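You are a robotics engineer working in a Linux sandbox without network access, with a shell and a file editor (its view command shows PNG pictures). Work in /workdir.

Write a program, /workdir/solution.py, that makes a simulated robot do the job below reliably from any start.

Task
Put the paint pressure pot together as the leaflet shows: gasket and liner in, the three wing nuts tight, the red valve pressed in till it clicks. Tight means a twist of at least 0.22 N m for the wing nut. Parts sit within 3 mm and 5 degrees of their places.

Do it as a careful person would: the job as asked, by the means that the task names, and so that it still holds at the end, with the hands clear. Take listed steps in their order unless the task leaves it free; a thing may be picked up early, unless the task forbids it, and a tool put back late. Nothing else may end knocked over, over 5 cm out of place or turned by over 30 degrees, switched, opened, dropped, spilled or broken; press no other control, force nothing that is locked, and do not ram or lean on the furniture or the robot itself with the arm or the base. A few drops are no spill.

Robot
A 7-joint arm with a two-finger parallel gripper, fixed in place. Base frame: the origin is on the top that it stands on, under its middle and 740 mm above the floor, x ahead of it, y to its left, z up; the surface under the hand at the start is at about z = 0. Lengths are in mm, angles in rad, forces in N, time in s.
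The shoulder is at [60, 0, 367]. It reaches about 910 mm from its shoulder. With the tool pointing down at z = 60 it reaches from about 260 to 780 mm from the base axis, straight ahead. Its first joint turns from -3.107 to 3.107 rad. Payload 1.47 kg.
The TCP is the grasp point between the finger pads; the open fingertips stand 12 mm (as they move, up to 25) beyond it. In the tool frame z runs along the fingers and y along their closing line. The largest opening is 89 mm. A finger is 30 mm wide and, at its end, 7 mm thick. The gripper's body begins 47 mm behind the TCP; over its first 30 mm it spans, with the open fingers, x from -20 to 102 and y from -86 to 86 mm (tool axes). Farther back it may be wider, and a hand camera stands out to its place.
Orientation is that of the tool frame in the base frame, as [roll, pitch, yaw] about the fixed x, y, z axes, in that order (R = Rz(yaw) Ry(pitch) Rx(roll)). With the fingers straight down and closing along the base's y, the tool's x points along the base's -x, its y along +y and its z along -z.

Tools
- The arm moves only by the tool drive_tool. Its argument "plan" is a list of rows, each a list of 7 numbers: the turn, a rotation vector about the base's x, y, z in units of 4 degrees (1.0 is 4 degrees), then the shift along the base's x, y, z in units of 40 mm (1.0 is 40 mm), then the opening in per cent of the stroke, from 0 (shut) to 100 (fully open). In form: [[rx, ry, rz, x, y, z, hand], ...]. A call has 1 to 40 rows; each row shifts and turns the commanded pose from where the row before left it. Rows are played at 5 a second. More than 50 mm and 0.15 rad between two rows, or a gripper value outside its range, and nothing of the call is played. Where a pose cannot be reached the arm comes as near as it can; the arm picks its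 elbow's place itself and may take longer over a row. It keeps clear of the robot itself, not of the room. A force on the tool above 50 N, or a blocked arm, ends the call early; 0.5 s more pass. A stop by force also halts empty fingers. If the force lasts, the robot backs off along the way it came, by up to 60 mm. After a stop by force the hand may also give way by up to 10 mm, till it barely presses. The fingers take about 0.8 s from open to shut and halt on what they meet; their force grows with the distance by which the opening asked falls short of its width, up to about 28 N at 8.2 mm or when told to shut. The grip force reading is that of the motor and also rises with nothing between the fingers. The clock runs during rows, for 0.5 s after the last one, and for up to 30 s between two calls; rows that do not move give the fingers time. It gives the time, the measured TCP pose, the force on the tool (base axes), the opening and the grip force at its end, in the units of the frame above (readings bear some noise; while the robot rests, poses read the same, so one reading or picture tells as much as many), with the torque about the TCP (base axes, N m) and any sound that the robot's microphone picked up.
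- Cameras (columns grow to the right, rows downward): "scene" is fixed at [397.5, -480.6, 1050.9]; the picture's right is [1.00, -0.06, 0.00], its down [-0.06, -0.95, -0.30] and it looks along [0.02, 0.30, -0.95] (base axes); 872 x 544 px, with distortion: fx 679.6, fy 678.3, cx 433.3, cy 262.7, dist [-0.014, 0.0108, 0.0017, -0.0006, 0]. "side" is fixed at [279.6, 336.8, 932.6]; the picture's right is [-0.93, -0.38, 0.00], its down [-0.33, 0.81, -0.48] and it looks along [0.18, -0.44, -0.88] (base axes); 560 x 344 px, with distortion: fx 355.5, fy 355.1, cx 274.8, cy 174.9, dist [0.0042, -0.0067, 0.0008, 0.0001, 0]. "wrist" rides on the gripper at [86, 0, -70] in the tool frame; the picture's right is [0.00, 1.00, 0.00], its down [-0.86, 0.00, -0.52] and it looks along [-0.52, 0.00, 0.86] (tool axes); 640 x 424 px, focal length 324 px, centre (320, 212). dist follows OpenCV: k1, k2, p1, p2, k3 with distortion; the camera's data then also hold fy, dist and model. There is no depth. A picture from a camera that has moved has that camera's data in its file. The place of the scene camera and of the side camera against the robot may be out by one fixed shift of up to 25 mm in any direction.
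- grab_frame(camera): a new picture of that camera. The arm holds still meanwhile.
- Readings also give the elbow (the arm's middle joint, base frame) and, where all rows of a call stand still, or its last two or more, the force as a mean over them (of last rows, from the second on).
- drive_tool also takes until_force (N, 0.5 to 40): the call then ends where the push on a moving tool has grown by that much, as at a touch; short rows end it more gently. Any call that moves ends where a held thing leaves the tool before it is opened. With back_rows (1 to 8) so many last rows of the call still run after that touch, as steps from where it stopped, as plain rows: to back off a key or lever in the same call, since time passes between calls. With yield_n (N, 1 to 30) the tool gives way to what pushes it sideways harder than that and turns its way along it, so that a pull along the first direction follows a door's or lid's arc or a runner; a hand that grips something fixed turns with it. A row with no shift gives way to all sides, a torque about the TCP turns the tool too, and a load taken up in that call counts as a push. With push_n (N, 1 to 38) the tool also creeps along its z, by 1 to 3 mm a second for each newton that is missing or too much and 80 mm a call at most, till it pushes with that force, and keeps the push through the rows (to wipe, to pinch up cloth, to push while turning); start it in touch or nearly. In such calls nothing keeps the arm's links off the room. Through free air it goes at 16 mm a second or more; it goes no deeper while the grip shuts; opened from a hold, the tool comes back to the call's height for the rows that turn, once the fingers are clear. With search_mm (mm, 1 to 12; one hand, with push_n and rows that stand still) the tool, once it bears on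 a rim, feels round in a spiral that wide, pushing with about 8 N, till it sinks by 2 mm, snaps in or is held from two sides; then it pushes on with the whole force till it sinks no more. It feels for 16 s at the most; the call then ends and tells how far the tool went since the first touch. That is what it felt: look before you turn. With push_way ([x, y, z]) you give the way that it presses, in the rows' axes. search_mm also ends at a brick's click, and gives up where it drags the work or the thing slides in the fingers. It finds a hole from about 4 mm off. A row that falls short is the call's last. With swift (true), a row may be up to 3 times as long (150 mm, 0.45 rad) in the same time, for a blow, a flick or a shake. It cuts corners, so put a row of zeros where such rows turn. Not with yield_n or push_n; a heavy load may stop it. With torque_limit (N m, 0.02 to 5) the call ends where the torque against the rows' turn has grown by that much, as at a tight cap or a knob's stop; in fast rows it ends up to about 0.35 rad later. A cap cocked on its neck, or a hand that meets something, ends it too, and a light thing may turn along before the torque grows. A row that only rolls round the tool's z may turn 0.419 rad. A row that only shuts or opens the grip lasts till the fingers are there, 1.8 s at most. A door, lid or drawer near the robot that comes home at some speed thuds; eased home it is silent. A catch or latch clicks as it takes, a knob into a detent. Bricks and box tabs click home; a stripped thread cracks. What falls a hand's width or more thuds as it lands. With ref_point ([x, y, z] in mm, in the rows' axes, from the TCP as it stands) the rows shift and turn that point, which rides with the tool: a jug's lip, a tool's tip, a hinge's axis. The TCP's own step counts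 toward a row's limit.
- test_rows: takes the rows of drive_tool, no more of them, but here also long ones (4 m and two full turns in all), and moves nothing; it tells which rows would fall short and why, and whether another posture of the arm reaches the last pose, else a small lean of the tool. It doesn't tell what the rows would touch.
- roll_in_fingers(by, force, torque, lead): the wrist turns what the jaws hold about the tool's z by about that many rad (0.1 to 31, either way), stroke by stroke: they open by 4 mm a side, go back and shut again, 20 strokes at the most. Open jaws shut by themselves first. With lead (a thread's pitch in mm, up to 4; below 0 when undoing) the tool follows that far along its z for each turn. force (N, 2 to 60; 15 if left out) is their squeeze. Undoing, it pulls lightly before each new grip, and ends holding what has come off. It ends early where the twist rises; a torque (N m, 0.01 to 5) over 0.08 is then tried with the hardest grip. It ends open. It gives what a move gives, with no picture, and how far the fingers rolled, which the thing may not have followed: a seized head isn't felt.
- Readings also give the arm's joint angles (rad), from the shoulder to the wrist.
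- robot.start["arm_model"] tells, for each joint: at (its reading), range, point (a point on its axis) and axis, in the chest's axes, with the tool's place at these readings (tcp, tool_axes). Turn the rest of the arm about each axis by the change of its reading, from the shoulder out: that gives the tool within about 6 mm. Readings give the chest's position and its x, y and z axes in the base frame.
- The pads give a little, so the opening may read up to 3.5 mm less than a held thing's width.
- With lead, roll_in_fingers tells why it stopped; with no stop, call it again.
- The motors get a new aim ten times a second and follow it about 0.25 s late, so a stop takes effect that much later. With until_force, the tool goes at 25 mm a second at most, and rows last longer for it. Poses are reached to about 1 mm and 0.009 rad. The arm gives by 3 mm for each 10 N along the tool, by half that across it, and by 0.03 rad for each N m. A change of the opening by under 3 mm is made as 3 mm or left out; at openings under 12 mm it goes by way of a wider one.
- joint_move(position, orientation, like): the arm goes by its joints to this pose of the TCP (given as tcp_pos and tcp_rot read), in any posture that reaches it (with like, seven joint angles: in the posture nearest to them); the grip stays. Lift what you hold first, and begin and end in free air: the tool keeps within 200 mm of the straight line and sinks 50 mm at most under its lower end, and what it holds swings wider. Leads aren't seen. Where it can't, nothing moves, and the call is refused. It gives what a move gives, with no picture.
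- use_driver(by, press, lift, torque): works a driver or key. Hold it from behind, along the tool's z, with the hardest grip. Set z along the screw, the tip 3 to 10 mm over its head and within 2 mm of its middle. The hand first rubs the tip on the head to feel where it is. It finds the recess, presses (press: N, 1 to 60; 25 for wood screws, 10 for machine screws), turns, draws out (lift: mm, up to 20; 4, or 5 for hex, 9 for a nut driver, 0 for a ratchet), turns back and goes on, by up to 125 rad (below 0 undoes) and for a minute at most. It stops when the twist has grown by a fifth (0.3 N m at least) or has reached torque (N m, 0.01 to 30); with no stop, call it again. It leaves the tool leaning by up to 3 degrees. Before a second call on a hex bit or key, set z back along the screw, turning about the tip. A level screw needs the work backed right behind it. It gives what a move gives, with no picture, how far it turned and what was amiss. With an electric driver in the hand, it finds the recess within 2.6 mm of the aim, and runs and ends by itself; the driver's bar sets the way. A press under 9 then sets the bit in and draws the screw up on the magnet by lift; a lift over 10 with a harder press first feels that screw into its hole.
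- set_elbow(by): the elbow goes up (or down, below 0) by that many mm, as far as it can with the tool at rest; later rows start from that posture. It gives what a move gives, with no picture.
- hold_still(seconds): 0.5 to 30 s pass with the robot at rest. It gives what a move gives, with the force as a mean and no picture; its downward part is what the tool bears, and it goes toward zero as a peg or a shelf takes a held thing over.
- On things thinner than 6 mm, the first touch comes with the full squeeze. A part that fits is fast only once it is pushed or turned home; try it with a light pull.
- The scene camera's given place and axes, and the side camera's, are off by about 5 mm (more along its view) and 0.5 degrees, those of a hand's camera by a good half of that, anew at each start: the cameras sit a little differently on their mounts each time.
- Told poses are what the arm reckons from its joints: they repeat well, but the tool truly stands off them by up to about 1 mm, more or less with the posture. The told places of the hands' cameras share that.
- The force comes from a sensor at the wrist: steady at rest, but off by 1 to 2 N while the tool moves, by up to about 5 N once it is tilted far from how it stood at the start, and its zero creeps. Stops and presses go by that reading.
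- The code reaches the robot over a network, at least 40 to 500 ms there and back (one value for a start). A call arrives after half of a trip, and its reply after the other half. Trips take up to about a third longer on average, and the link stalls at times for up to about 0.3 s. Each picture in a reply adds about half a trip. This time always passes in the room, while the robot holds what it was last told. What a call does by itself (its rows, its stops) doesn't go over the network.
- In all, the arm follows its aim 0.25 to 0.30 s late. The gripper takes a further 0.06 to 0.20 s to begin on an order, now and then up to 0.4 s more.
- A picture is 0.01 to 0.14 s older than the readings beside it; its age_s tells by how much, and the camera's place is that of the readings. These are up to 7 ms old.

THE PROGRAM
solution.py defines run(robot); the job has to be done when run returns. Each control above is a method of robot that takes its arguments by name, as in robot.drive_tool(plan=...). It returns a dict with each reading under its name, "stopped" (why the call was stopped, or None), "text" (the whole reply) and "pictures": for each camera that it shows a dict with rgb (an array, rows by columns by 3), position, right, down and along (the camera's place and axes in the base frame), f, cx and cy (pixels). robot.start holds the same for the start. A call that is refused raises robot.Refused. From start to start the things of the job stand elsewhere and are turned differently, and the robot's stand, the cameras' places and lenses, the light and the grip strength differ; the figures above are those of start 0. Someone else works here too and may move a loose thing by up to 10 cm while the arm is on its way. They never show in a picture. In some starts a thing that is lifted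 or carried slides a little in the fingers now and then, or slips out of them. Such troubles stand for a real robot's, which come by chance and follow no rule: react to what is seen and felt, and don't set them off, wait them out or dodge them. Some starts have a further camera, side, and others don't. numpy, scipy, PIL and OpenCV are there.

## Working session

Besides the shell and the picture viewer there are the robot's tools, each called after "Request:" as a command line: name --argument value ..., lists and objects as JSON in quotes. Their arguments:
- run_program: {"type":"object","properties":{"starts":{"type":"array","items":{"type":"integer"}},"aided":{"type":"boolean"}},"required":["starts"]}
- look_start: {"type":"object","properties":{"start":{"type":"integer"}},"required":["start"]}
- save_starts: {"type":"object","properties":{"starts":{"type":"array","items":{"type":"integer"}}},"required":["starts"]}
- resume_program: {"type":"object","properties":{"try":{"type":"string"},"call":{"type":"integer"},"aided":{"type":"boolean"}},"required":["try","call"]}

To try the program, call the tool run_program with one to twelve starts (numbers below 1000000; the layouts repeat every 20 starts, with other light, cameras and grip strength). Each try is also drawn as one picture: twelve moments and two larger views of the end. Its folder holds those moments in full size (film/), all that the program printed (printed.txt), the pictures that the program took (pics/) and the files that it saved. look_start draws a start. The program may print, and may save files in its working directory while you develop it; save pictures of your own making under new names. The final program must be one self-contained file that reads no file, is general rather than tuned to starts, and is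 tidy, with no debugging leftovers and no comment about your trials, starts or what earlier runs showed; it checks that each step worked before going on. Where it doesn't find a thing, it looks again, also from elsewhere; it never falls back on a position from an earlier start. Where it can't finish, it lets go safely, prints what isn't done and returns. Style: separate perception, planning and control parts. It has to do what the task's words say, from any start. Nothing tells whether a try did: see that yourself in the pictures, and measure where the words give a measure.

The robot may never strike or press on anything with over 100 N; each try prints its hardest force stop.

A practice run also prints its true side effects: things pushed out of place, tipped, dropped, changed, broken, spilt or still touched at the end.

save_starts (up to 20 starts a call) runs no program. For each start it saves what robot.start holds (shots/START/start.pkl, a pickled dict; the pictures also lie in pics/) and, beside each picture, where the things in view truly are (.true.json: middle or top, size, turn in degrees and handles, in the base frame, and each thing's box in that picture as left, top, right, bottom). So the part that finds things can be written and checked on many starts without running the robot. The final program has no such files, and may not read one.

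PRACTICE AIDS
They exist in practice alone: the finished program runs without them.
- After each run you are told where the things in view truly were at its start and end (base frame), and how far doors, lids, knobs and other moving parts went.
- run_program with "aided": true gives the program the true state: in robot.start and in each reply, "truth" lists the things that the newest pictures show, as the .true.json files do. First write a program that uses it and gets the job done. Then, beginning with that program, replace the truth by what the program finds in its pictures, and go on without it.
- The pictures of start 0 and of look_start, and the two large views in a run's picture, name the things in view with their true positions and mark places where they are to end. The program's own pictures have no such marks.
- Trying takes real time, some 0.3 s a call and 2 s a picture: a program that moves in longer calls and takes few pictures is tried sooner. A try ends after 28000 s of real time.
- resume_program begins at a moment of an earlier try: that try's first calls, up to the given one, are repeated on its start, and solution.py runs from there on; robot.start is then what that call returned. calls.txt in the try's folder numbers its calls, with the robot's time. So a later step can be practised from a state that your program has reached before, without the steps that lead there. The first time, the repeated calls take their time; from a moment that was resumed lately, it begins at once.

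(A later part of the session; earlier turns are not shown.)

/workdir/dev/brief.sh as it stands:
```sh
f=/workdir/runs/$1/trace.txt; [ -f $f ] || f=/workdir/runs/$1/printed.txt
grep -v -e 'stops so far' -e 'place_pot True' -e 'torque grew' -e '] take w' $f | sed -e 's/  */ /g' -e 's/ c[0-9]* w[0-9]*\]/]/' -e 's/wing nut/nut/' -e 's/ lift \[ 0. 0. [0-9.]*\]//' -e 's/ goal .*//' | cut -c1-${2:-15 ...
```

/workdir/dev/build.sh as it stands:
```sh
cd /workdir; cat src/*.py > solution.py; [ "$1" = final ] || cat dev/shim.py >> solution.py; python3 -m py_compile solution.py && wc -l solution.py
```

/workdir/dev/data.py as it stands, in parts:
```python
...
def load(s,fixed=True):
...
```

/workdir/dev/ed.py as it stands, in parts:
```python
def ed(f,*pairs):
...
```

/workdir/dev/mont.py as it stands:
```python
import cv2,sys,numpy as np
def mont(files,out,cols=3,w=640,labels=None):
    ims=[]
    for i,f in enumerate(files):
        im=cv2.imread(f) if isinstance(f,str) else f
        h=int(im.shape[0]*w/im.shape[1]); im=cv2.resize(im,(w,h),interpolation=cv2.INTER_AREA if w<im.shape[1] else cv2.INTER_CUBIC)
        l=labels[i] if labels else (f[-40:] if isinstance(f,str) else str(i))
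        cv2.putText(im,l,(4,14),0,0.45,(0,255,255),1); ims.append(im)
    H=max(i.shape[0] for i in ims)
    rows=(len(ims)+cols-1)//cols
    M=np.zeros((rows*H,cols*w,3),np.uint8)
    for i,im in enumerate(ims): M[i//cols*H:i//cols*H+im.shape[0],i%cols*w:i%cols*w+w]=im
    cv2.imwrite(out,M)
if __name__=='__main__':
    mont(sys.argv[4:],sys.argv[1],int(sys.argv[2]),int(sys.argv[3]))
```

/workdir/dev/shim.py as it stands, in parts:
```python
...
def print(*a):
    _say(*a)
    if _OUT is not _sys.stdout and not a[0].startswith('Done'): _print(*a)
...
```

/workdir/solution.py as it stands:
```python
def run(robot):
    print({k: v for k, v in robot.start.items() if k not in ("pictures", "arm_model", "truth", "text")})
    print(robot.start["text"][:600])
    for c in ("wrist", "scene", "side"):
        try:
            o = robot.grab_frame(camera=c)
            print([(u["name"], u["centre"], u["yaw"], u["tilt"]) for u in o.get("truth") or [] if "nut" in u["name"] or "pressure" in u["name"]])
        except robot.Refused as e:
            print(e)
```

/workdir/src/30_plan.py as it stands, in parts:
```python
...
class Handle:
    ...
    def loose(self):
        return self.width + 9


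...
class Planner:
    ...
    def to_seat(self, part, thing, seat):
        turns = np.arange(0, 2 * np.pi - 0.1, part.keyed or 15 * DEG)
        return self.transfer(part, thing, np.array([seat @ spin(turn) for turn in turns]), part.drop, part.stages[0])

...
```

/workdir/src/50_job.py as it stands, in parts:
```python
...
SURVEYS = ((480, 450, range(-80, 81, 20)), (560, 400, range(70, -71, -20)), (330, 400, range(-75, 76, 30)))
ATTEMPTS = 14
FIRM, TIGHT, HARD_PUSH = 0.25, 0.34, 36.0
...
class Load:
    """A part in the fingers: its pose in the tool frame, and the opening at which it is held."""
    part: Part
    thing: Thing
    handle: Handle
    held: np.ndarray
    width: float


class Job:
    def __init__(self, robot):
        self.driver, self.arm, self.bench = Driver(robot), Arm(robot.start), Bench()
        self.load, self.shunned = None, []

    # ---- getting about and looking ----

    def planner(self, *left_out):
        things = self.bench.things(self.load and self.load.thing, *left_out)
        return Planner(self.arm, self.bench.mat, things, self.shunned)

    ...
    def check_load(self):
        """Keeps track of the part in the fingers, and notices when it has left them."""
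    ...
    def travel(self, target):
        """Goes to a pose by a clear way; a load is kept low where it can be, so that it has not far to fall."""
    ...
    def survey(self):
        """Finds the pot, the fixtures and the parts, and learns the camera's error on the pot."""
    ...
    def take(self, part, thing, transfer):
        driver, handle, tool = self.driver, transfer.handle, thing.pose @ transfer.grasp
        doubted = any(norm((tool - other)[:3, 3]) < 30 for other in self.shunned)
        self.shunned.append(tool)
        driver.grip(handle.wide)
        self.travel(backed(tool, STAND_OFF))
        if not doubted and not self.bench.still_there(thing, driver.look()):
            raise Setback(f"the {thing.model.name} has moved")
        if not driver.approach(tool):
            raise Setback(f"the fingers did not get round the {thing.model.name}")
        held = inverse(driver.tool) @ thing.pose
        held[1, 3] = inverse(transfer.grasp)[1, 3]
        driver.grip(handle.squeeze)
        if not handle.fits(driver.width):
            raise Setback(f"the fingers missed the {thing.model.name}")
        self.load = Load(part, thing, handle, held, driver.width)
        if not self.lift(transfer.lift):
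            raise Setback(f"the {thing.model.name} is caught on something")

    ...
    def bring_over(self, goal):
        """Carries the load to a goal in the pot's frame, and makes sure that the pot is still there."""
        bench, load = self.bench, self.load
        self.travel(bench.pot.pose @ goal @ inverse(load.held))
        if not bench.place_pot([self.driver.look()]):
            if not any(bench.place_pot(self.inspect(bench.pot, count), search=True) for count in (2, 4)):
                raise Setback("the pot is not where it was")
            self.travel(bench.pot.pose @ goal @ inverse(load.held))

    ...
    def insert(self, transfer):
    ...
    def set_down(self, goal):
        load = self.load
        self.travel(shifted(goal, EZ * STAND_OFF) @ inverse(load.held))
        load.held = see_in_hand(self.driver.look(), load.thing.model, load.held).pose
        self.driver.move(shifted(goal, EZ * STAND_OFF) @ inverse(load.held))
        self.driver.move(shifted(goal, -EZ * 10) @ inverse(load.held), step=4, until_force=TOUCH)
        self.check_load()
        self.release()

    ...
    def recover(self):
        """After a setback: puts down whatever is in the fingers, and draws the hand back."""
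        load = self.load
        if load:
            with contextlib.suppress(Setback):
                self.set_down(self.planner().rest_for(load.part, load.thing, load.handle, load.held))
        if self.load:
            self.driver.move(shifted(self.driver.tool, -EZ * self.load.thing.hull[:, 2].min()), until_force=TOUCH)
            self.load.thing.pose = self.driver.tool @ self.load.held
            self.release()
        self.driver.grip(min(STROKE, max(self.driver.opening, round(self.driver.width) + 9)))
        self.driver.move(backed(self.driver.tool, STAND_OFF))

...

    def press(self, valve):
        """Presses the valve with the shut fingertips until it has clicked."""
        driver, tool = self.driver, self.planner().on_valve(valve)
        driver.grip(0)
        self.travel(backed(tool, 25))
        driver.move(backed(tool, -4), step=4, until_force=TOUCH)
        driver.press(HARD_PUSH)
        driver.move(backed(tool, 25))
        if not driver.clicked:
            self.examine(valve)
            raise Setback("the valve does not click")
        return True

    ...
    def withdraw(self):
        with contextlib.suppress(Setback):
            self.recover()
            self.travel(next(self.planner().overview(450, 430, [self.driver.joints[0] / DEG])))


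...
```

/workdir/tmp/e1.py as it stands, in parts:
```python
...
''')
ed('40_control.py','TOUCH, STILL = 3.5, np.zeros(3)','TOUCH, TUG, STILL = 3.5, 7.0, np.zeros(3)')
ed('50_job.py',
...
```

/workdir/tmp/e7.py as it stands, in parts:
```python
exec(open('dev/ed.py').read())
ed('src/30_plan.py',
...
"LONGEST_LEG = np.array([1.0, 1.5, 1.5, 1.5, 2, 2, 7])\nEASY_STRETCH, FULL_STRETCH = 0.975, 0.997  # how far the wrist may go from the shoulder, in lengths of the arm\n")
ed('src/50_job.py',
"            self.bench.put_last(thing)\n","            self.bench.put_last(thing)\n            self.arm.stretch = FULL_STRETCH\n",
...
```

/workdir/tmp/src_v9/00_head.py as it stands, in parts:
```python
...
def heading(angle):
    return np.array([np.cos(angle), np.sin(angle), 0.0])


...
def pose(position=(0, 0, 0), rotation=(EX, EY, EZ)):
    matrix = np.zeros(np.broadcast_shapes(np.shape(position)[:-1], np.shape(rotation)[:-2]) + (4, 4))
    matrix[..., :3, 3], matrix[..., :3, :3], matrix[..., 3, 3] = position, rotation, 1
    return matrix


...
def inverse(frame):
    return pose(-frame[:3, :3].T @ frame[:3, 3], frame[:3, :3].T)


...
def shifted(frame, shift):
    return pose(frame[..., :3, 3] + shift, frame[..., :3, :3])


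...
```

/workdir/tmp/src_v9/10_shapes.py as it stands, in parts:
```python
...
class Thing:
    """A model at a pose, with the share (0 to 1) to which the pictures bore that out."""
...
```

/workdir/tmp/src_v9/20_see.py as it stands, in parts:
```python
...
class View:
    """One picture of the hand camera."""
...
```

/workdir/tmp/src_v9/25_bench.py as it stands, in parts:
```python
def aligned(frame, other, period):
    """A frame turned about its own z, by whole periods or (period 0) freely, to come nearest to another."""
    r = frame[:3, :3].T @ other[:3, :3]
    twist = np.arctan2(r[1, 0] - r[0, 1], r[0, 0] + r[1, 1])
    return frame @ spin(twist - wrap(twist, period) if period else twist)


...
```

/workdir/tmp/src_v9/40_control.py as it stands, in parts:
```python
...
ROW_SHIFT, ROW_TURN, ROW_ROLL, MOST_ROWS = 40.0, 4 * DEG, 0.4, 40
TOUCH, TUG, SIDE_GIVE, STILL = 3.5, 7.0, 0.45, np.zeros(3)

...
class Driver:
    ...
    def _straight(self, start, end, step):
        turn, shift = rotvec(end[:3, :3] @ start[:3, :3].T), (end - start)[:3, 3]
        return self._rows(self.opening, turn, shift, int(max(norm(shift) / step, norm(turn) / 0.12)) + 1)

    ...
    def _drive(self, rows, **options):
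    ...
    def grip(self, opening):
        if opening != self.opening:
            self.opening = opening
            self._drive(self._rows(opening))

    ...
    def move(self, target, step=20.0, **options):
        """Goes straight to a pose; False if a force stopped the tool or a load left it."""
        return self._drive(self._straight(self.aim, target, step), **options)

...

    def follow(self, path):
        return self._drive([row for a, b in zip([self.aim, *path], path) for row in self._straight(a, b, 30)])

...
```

```bash
cd /workdir; cat > tmp/e8.py <<'E'
exec(open('dev/ed.py').read())
ed('50_job.py',
('    """A part in the fingers: its pose in the tool frame, and','\n\nclass Job'),
'''    """A part in the fingers: its pose in the tool frame, as planned and as it is, and the opening that holds it."""
    part: Part
    thing: Thing
    handle: Handle
    planned: np.ndarray
    held: np.ndarray
    width: float

    def tool_for(self, goal):
        """The tool pose that brings the part to a goal, from the planned side even if the part has spun in the grip."""
        return aligned(goal, goal @ inverse(self.planned) @ self.held, self.part.keyed) @ inverse(self.held)
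''',
"Load(part, thing, handle, held, driver.width)","Load(part, thing, handle, held, held, driver.width)",
'''        self.travel(bench.pot.pose @ goal @ inverse(load.held))
        if not''','''        self.travel(load.tool_for(bench.pot.pose @ goal))
        if not''',
"            self.travel(bench.pot.pose @ goal @ inverse(load.held))\n","            self.travel(load.tool_for(bench.pot.pose @ goal))\n",
"self.travel(shifted(goal, EZ * STAND_OFF) @ inverse(load.held))","self.travel(load.tool_for(shifted(goal, EZ * STAND_OFF)))",
"self.driver.move(shifted(goal, EZ * STAND_OFF) @ inverse(load.held))","self.driver.move(load.tool_for(shifted(goal, EZ * STAND_OFF)))",
"self.driver.move(shifted(goal, -EZ * 10) @ inverse(load.held), step","self.driver.move(load.tool_for(shifted(goal, -EZ * 10)), step",
'''        if load:
            with contextlib''','''        if load:
            load.planned = load.held
            with contextlib''')
ed('40_control.py',
"TOUCH, TUG, SIDE_GIVE, STILL = 3.5, 7.0, 0.45, np.zeros(3)","TOUCH, TUG, JAM, SIDE_GIVE, STILL = 3.5, 7.0, 20.0, 0.45, np.zeros(3)",
("    def follow(self, path):","    def press("),
'''    def follow(self, path, **options):
        rows = [row for a, b in zip([self.aim, *path], path) for row in self._straight(a, b, 30)]
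        return self._drive(rows, **options)

    def stir(self, centre, radius):
        """Takes the tool round a small level circle and back to its centre, unless it jams."""
        circle = [shifted(centre, radius * heading(angle * DEG)) for angle in range(0, 400, 36)]
        self.follow([*circle, centre], until_force=JAM)

''')
E
python3 tmp/e8.py; awk 'length>120' src/*.py; grep -n "inverse(load.held)" src/50_job.py; ls runs/050_start190/pics | head -8; cat runs/050_start190/pics/001_wrist.json 2>/dev/null | head -40; sed -n '/^class Camera/,/def project/p' src/20_see.py; cat dev/all.sh
```

```text
202:            tool = aligned(pot.pose @ goal, load.thing.pose, keyed) @ inverse(load.held)
000_scene.json
000_scene.png
000_side.json
000_side.png
000_wrist.json
000_wrist.png
002_wrist.json
002_wrist.png
class Camera:
    """What is learnt about the hand camera: the error of its told place, and the mat's colour in it."""

    def __init__(self):
        self.error, self.mat = np.eye(4), None

    def learn_mat(self, views):
        tints = np.vstack([view.tint[::4, ::4].reshape(-1, 2) for view in views])
        self.mat = np.median(tints[(tints[:, 0] < -0.08) & (tints[:, 1] < 0.05)], 0)


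class View:
    """One picture of the hand camera."""

    def __init__(self, picture, camera, tool, opening):
        axes = Rotation.from_matrix(np.c_[picture["right"], picture["down"], picture["along"]]).as_matrix()
        self.told, self.camera, self.tool, self.opening = pose(picture["position"], axes), camera, tool, opening
        self.focal, self.centre = picture["f"], np.array([picture["cx"], picture["cy"]]) - 0.5
        self.image = cv2.GaussianBlur(picture["rgb"].astype(np.float32), (0, 0), 0.7)
        self.size = np.array(self.image.shape[1::-1])

    @property
    def frame(self):
        return self.told @ self.camera.error

    @property
    def eye(self):
        return self.frame[:3, 3]

    @property
    def tint(self):
        """Red and blue against green, as logarithms."""
        logs = np.log(self.image + 8)
        return logs[..., ::2] - logs[..., 1:2]

    def project(self, points):
python3 $1 12 20 21 22 23 24 25 26 27 28 > /workdir/tmp/o1 2>&1 &  python3 $1 29 30 31 33 34 35 36 37 38 39 > /workdir/tmp/o2 2>&1; wait
cat /workdir/tmp/o1 /workdir/tmp/o2 | awk '/^[0-9]/{s=$1;next}{print $1,$2,s,$0}' | sed 's/  */ /g' | sort -s -k1,1 | cut -d' ' -f3- | cut -c1-${2:-110}
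```

```bash
cd /workdir; cp tmp/final_v9.py solution.py; cat runs/050_start190/pics/002_wrist.json | tr -d ' \n' | cut -c1-700; echo; ls runs/050_start190/pics | grep png | head -20 | tr '\n' ' '; diff -r src tmp/src_v9 | grep -c '^<'
```

```text
{"position":[145.1,-472.2,450.0],"right":[-0.1714,0.9852,0.0012],"down":[0.9793,0.1703,0.1094],"along":[0.1076,0.0199,-0.994],"f":323.6,"cx":320.0,"cy":212.0,"age_s":0.025}

000_scene.png 000_side.png 000_wrist.png 002_wrist.png 005_wrist.png 007_wrist.png 009_wrist.png 012_wrist.png 014_wrist.png 016_wrist.png 019_wrist.png 021_wrist.png 025_wrist.png 028_wrist.png 030_wrist.png 033_wrist.png 037_wrist.png 039_wrist.png 043_wrist.png 052_wrist.png 25
```

```bash
cd /workdir; cat > dev/mkres.py <<'E'
"""solution.py for a resume at the third nut: the survey is redone here from the try's saved pictures."""
from data import *
import json,base64
run_=sys.argv[1]; start=pickle.load(open('/workdir/shots/30/start.pkl','rb'))
class R: pass
R.start=start; j=Job(R)
fs=sorted(glob.glob(f'/workdir/runs/{run_}/pics/*_wrist.png'),key=lambda f:(len(f),f))[1:14]
def view(f):
    p=json.load(open(f[:-3]+'json')); p['rgb']=cv2.imread(f)[:,:,::-1]; v=View(p,j.driver.camera,None,88.8); v.tool=v.told@inverse(CAMERA); return v
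vs=[view(f) for f in fs]; j.look_from=lambda *a: vs[:9]; j.inspect=lambda *a: vs[9:]
j.survey(); b=j.bench
st=(j.driver.camera.error,j.driver.camera.mat,b.mat.astype(np.int16),b.pot.pose,[t.pose for t in b.fixtures[1:]],[t.pose for t in b.loose if t.model is VALVE][0])
print(b.pot.middle,[(t.model.name,t.middle) for t in b.fixtures+b.loose])
src=''.join(open(f).read() for f in sorted(glob.glob('/workdir/src/*.py')))
open('/workdir/tmp/res_%s.py'%run_,'w').write(src+f'''

def run(robot):
    import pickle, base64
    j = Job(robot); b = j.bench; j.driver.opening = round(j.driver.width)
    j.driver.camera.error, j.driver.camera.mat, mat, pot, fx, valve = pickle.loads(base64.b64decode({base64.b64encode(pickle.dumps(st))!r}))
    b.mat, b.pot = mat.astype(float), Thing(POT, pot, 1)
    b.fixtures += [Thing(m, p, 1) for m, p in zip((LEAFLET, LID_BOARD, GASKET_BOARD), fx)]
    b.fitted = [Thing(p.model, pot @ pose(EZ * p.seat), 1) for p in (GASKET_PART, LINER_PART, LID_PART)]
    studs = sorted(STUDS, key=lambda s: -(pot @ s)[0, 3])
    b.fitted += [Thing(NUT, pot @ s @ pose(EZ * 119), 1) for s in studs[1:]]
    b.loose = [Thing(NUT, pose(({sys.argv[2]}, {sys.argv[3]}, 0)), 1), Thing(VALVE, valve, 1)]
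    try:
        j.fit(NUT_PART, studs[0]); print("Done")
    except (GaveUp, Setback) as e:
        print(str(e))
    j.withdraw()
'''+open('/workdir/dev/shim.py').read())
E
cd dev; (python3 mkres.py 050_start190 818 -398 & python3 mkres.py 050_start196 681 -327; wait); cd ..; sed -i 's/^ATTEMPTS = 14/ATTEMPTS = 7/' tmp/res_050_start19?.py; cp tmp/res_050_start190.py solution.py
```

```text
[437.1  -92.88  67.74] [("robot's foot", array([  0.,   0., 150.])), ('leaflet', array([716.93, 170.32, 132.25])), ('lid board', array([ 665.48, -263.36,   38.8 ])), ('gasket board', array([314.68,  84.25,   8.45])), ('gasket', array([283.92,  51.2 ,  18.74])), ('liner', array([497.11, 136.89,  45.16])), ('lid', array([ 692.43, -236.5 ,   70.15])), ('valve', array([ 523.35, -248.56,   20.19])), ('wing nut', array([ 659.1 , -363.29,   18.41])), ('wing nut', array([ 618.75, -283.29,   18.72])), ('wing nut', array([ 758.19, -370.55,   11.32]))]
[ 391.3  -128.86   67.76] [("robot's foot", array([  0.,   0., 150.])), ('leaflet', array([599.81, 157.59, 132.24])), ('lid board', array([ 571.87, -263.34,   38.8 ])), ('gasket board', array([264.72, 114.06,   8.47])), ('gasket', array([237.08,  78.7 ,  19.08])), ('liner', array([311.12, 241.78,  49.82])), ('lid', array([ 597.29, -217.6 ,   69.89])), ('valve', array([561.81, -83.03,  19.82])), ('wing nut', array([ 544.09, -326.01,   18.37])), ('wing nut', array([ 573.76, -367.71,   18.58])), ('wing nut', array([204.04,  59.27,  14.88])), ('wing nut', array([ 676.62, -324.9 ,   17.18]))]
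```

Request:
resume_program --try "050_start190" --call 263 --aided true

```text
start 190: the program ran to its end; ended at 676 s after 34 calls; force stops 0; side effects: none; picture: runs/053_start190/film.png
truly, at the start (base frame, mm): blue pressure pot middle [436.0, -92.0, 68.0], turned 45.0 degrees; black gasket middle [283.0, 52.0, 20.0], turned -43.0 degrees; white liner cup middle [496.0, 138.0, 46.0], turned -54.0 degrees; pot lid middle [699.0, -228.0, 70.0], turned -45.0 degrees; red relief valve middle [523.0, -247.0, 20.0], turned -51.0 degrees; wing nut middle [758.0, -369.0, 12.0], turned -22.0 degrees; wing nut middle [618.0, -281.0, 20.0], turned -79.0 degrees; wing nut middle [658.0, -361.0, 20.0], turned 20.0 degrees
truly, at the end (base frame, mm): blue pressure pot middle [436.0, -92.0, 68.0], turned 46.0 degrees; black gasket middle [435.0, -92.0, 95.0], turned -7.0 degrees; white liner cup middle [436.0, -92.0, 64.0], turned -82.0 degrees; pot lid middle [446.0, -89.0, 89.0], turned -74.0 degrees; red relief valve middle [523.0, -247.0, 20.0], turned -51.0 degrees; wing nut middle [492.0, -76.0, 138.0], turned -89.0 degrees; wing nut middle [422.0, -148.0, 131.0], turned -142.0 degrees; wing nut middle [394.0, -51.0, 131.0], turned 159.0 degrees; paint pot leaflet middle [715.0, 167.0, 133.0], turned -45.0 degrees; gasket board middle [314.0, 85.0, 9.0], turned -43.0 degrees; lid board middle [665.0, -262.0, 39.0], turned -45.0 degrees
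Trying again: the wing nut lies where the hand cannot get at it.
```

```bash
cd /workdir; cp tmp/final_v9.py solution.py; d=$(ls runs | tail -1); echo $d; sh dev/brief.sh $d 260
```

```text
053_start190
[4 573s] place 2v nut [ 818.8 -398.6 0.3] T0.0 Y-11 s0.80 | err [ 0.8 -0.6 -0.1] T0 Y-11.0
[4 573s] to_seat NONE
[4 573s] to_mat NONE
[4 573s] Trying again: the nut lies where the hand cannot get at it.
[9 609s] place 2v nut [ 818.9 -398.8 0.1] T0.0 Y-11 s0.83 | err [ 0.9 -0.8 -0.3] T0 Y-11.0
[9 609s] to_seat w4 cost 4.00 lean 40/40 tipz 9.9
[15 633s] low_way up 68 along 350 of 455
[18 639s] REFUSED joint_move it found no way there; nothing moved
[23 650s] see_in_hand d [-0.1 -0.7 0. ] r [ 0.1 1.1 -0.9] w3.8 nut [493.3 -78.3 149.7] T1.2 Y-89 s0.62 | err [ 1.4 -1.1 -0.7] T1 Y-90.0
[25 656s] move False left [0.1 0.2 2. ] F [0.1, -1.2, 0.4]
[32 668s] place 2v nut [493. -77.3 126.4] T0.0 Y-89 s0.85 | err [ 1. -1.3 0. ] T0 Y-89.0
[32 668s] Done
[34 676s] end
```

```bash
cd /workdir; python3 - <<'E'
s=open('tmp/res_050_start196.py').read()
s=s.replace('''        j.fit(NUT_PART, studs[0]); print("Done")''','''        t = b.loose[0]; j.driver.opening = 0
        t.pose = pose((674.1, -319.1, 8.3), rot(EZ * 45 * DEG) @ rot(EX * 90 * DEG))
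        tr = j.planner(t).to_seat(NUT_PART, t, pot @ shifted(studs[0], EZ * NUT_PART.seat))
        print("grasp differs by %s" % (gap(shifted(t.pose @ tr.grasp, tr.lift), j.driver.tool),))
        j.load = Load(NUT_PART, t, tr.handle, inverse(tr.grasp), inverse(tr.grasp), 36.6)
        j.check_load()
        print("turn of the hand from plan: now %s, before %s" % (gap(j.load.tool_for(tr.goal), tr.goal @ tr.grasp), gap(tr.goal @ inverse(j.load.held), tr.goal @ tr.grasp)))
        try: j.insert(tr)
        except Setback as e: print(str(e)); j.recover()
        j.fit(NUT_PART, studs[0]); print("Done")''')
open('solution.py','w').write(s)
E
```

```text
(no output)
```

Request:
resume_program --try "050_start196" --call 250 --aided true

```text
start 196: the program ran to its end; ended at 609 s after 32 calls; force stops 0; side effects: none; picture: runs/054_start196/film.png
truly, at the start (base frame, mm): blue pressure pot middle [390.0, -129.0, 68.0], turned -79.0 degrees; black gasket middle [236.0, 79.0, 20.0], turned -38.0 degrees; white liner cup middle [311.0, 242.0, 49.0], turned 135.0 degrees; pot lid middle [600.0, -208.0, 70.0], turned -26.0 degrees; red relief valve middle [561.0, -83.0, 20.0], turned 135.0 degrees; wing nut middle [681.0, -327.0, 8.0], turned -135.0 degrees; wing nut middle [543.0, -326.0, 20.0], turned -104.0 degrees; wing nut middle [572.0, -367.0, 20.0], turned 110.0 degrees; lid board middle [571.0, -263.0, 39.0], turned -49.0 degrees
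truly, at the end (base frame, mm): blue pressure pot middle [390.0, -129.0, 68.0], turned -79.0 degrees; black gasket middle [390.0, -128.0, 95.0], turned -9.0 degrees; white liner cup middle [391.0, -129.0, 64.0], turned 11.0 degrees; pot lid middle [400.0, -127.0, 89.0], turned -79.0 degrees; red relief valve middle [561.0, -83.0, 20.0], turned 135.0 degrees; wing nut middle [447.0, -118.0, 138.0], turned -58.0 degrees; wing nut middle [352.0, -85.0, 131.0], turned 44.0 degrees; wing nut middle [371.0, -184.0, 131.0], turned -75.0 degrees; lid board middle [571.0, -263.0, 39.0], turned -49.0 degrees; paint pot leaflet middle [599.0, 158.0, 133.0], turned -50.0 degrees
grasp differs by (np.float64(8.81907475801265), np.float64(0.028112319277984313))
turn of the hand from plan: now (np.float64(5.738861375109589), np.float64(0.07696832432445977)), before (np.float64(35.40558844978713), np.float64(1.8982663687402372))
```

```bash
cd /workdir; cp tmp/final_v9.py solution.py; d=$(ls runs | tail -1); echo $d; sh dev/brief.sh $d 200; cd dev; timeout 480 sh all.sh t_dry.py 130
```

```text
054_start196
[0 0s] to_seat w37 cost 6.02 lean 0/90 tipz 9.0
[0 0s] grasp differs by (np.float64(8.81907475801265), np.float64(0.028112319277984313))
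[1 0s] see_in_hand d [-7.3 -0.2 -0.2] r [-0. 1.7 -0.2] w16.8 nut [ 674.7 -318.4 44. ] T86.9 Y47 s0.46 | err [ 1.9 -0.6 0.6] T86 Y-145.0
[1 0s] see_in_hand d [-7.2 -0.1 -0.2] r [-0.6 2.6 2.5] w16.8 nut [ 675. -318.1 43.8] T86.0 Y46 s0.39 | err [ 1.8 -0.7 0.6] T86 Y-145.0
[1 0s] see_in_hand d [-4.3 0.1 -2.5] r [ 0.6 -5.4 1.3] w16.8 nut [ 676.7 -320.5 47.7] T94.1 Y36 s0.35 | err [ 3.7 -2.9 2.9] T86 Y-145.0
[1 0s] see_in_hand d [-3.9 -0. -2.9] r [ 0.4 0.1 -3.5] w16.8 nut [ 676.4 -321.3 47.1] T88.5 Y54 s0.31 | err [ 4.1 -3.1 3.4] T86 Y-145.0
[1 0s] see_in_hand d [-4.5 0. -2.5] r [ 0.1 -1. -4.3] w16.8 nut [ 675.9 -321.1 46.9] T89.6 Y-160 s0.45 | err [ 3.7 -2.7 3. ] T86 Y-145.0
[1 0s] see_in_hand d [-4. -0.1 -3. ] r [ 3.7 2.1 -3.9] w16.8 nut [ 676.3 -321.3 46.8] T86.3 Y-142 s0.64 | err [ 4. -3. 3.5] T86 Y-145.0
[1 0s] see_in_hand d [-7.8 0.1 0.3] r [-1.6 0.9 5.1] w16.8 nut [ 674.9 -317.6 43.6] T87.7 Y-144 s0.62 | err [ 1.3 -0.5 0.1] T86 Y-145.0
[1 0s] see_in_hand d [-4. -0.1 -3.1] r [-0. 3.3 -0.5] w16.8 nut [ 676.8 -320.9 46.7] T85.3 Y-139 s0.49 | err [ 4. -3. 3.6] T86 Y-145.0
[1 0s] see_in_hand d [-4.7 -0.1 -3. ] r [ 0. -2.2 -5.2] w16.8 nut [ 675.7 -321. 47.6] T90.7 Y-130 s0.51 | err [ 3.6 -2.5 3.4] T86 Y-145.0
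[1 0s] turn of the hand from plan: now (np.float64(5.738861375109589), np.float64(0.07696832432445977)), before (np.float64(35.40558844978713), np.float64(1.8982663687402372))
[1 0s] low_way up 80 along 200 of 302
[7 562s] place_pot False 1v pot [ 391.3 -128.9 0. ] T0.0 Y41 s1.00 | err [1.3 0.1 0. ] T0 Y-79.0
[16 580s] see_in_hand d [-5.2 0.7 0.8] r [ 1.6 -1.3 1.4] w16.8 nut [ 447.9 -118.2 145.2] T1.8 Y-59 s0.72 | err [ 2.1 -1.9 1.8] T4 Y-59.0
[16 580s] place_pot False 1v pot [ 390.9 -129.2 0. ] T0.0 Y41 s1.00 | err [ 0.9 -0.2 0. ] T0 Y-79.0
[18 582s] see_in_hand d [-0.3 -0. 0.7] r [ 0.9 -0. 0.4] w16.8 nut [ 447.5 -118.1 150.4] T0.6 Y-58 s0.72 | err [ 1.6 -1.1 2. ] T3 Y-59.0
[18 582s] place_pot False 1v pot [ 390.9 -129.2 0. ] T0.0 Y41 s1.00 | err [ 0.9 -0.2 0. ] T0 Y-79.0
[20 586s] move False left [-0. -0.1 12.4] F [0.3, 0.1, -0.3]
[22 590s] move False left [ 0.3 -0.6 4.6] F [0.3, 0.1, 0.3]
[30 602s] place 2v nut [ 447.8 -118.1 126.3] T0.0 Y-59 s0.74 | err [ 0.8 -0.1 -0.1] T0 Y-58.0
[30 602s] Done
[32 609s] end
12 dry 142 (-2.9, 'lid board', 'lid') (202, 'nuts') ['lid:w7 c4.4 60/68'] 32+90/224 68+280/389 10+290/390 10+190/359 10+310/411 10
20 dry 125 (7.0, 'pot', 'gasket') (196, 'gasket') ['wing nut:w4 c3.0 30/30'] 32+140/381 10+70/179 13+150/255 54+260/386 27+110/270
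21 dry 128 (8.2, 'pot', 'gasket') (192, 'gasket') ['wing nut:w18 c1.3 10/10'] 18+150/279 2+230/355 0+140/245 -/93 10+130/231 10+19
22 dry 119 (7.6, 'pot', 'gasket') (194, 'nuts') [] 0+140/305 10+70/192 13+140/240 60+50/154 27+150/328 60+150/257 -/142
23 dry 122 (6.7, 'pot', 'gasket') (195, 'nuts') [] 57+200/330 35+50/169 0+130/235 35+260/363 2+140/339 2+210/348 10+100/231
24 dry 121 (8.1, 'pot', 'gasket') (200, 'gasket') [] 18+100/322 10+50/158 13+180/288 10+70/174 10+130/309 2+170/354 2+110/248
25 dry 127 (8.1, 'pot', 'gasket') (194, 'valve') [] 57+160/283 10+70/187 19+200/309 68+60/217 2+170/309 2+210/314 68+300/446
26 dry 125 (7.0, 'lid board', 'valve') (201, 'gasket') [] 32+60/357 10+50/158 19+170/277 10+50/153 2+130/307 2+160/261 68+270/389
27 dry 139 (5.3, 'pot', 'lid') (203, 'nuts') ['lid:w26 c2.5 42/70'] 18+190/296 2+160/274 0+250/373 35+260/394 2+100/298 10+150/251
28 dry 128 (1.0, "robot's foot", 'gasket') (192, 'nuts') [] -/256 11+180/313 19+220/327 35+330/435 2+170/366 27+270/373 10+140/281
29 dry 122 (8.1, 'pot', 'gasket') (198, 'nuts') [] 57+150/258 2+240/362 19+190/298 10+130/236 60+230/333 10+230/445 60+290/396
30 dry 121 (8.1, 'pot', 'gasket') (195, 'nuts') [] 57+60/183 10+130/238 19+190/293 68+310/483 27+130/238 2+220/329 10+70/177
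31 dry 125 (8.1, 'pot', 'gasket') (192, 'nuts') [] 57+150/259 10+90/196 19+150/256 35+110/263 35+180/295 27+180/369 27+90/191
33 dry 118 (7.5, 'liner', 'gasket') (193, 'nuts') [] 32+160/262 2+180/315 13+190/300 10+40/150 27+220/389 60+280/380 2+80/218
34 dry 122 (8.1, 'pot', 'gasket') (195, 'nuts') [] 0+120/231 11+210/344 13+140/242 68+250/351 60+140/243 2+200/376 68+320/421
35 dry 121 (6.7, "robot's foot", 'gasket') (193, 'nuts') [] -/295 -/131 0+150/259 10+50/158 2+170/360 2+220/327 -/126
36 dry 137 (8.1, 'pot', 'gasket') (202, 'nuts') ['wing nut:w37 c6.1 10/90'] 32+110/239 10+260/384 0+120/224 69+200/304 0+130/307 2
37 dry 127 (8.1, 'pot', 'gasket') (200, 'nuts') ['wing nut:w37 c3.1 40/40'] 0+230/367 10+80/212 19+120/229 68+310/439 2+80/184 2+1
38 dry 125 (7.2, 'pot', 'gasket') (207, 'gasket') [] 32+70/381 10+60/176 19+130/236 68+260/364 60+150/255 27+170/372 2+60/173
39 dry 124 (8.2, 'pot', 'gasket') (200, 'nuts') [] 57+150/258 10+160/265 0+140/248 -/130 60+210/370 10+170/281 10+50/157
```

```bash
cd /workdir; sh dev/build.sh final; cp solution.py tmp/final_v10.py; rm -rf tmp/src_v10; cp -r src tmp/src_v10; md5sum solution.py; awk 'length>120' solution.py; grep -n -i -e truth -e shim -e "open(" -e debug -e pickle solution.py; python3 -c "import solution"
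```

```text
2011 solution.py
f480adc6c85a8444bcf2fe30657c6274  solution.py
```

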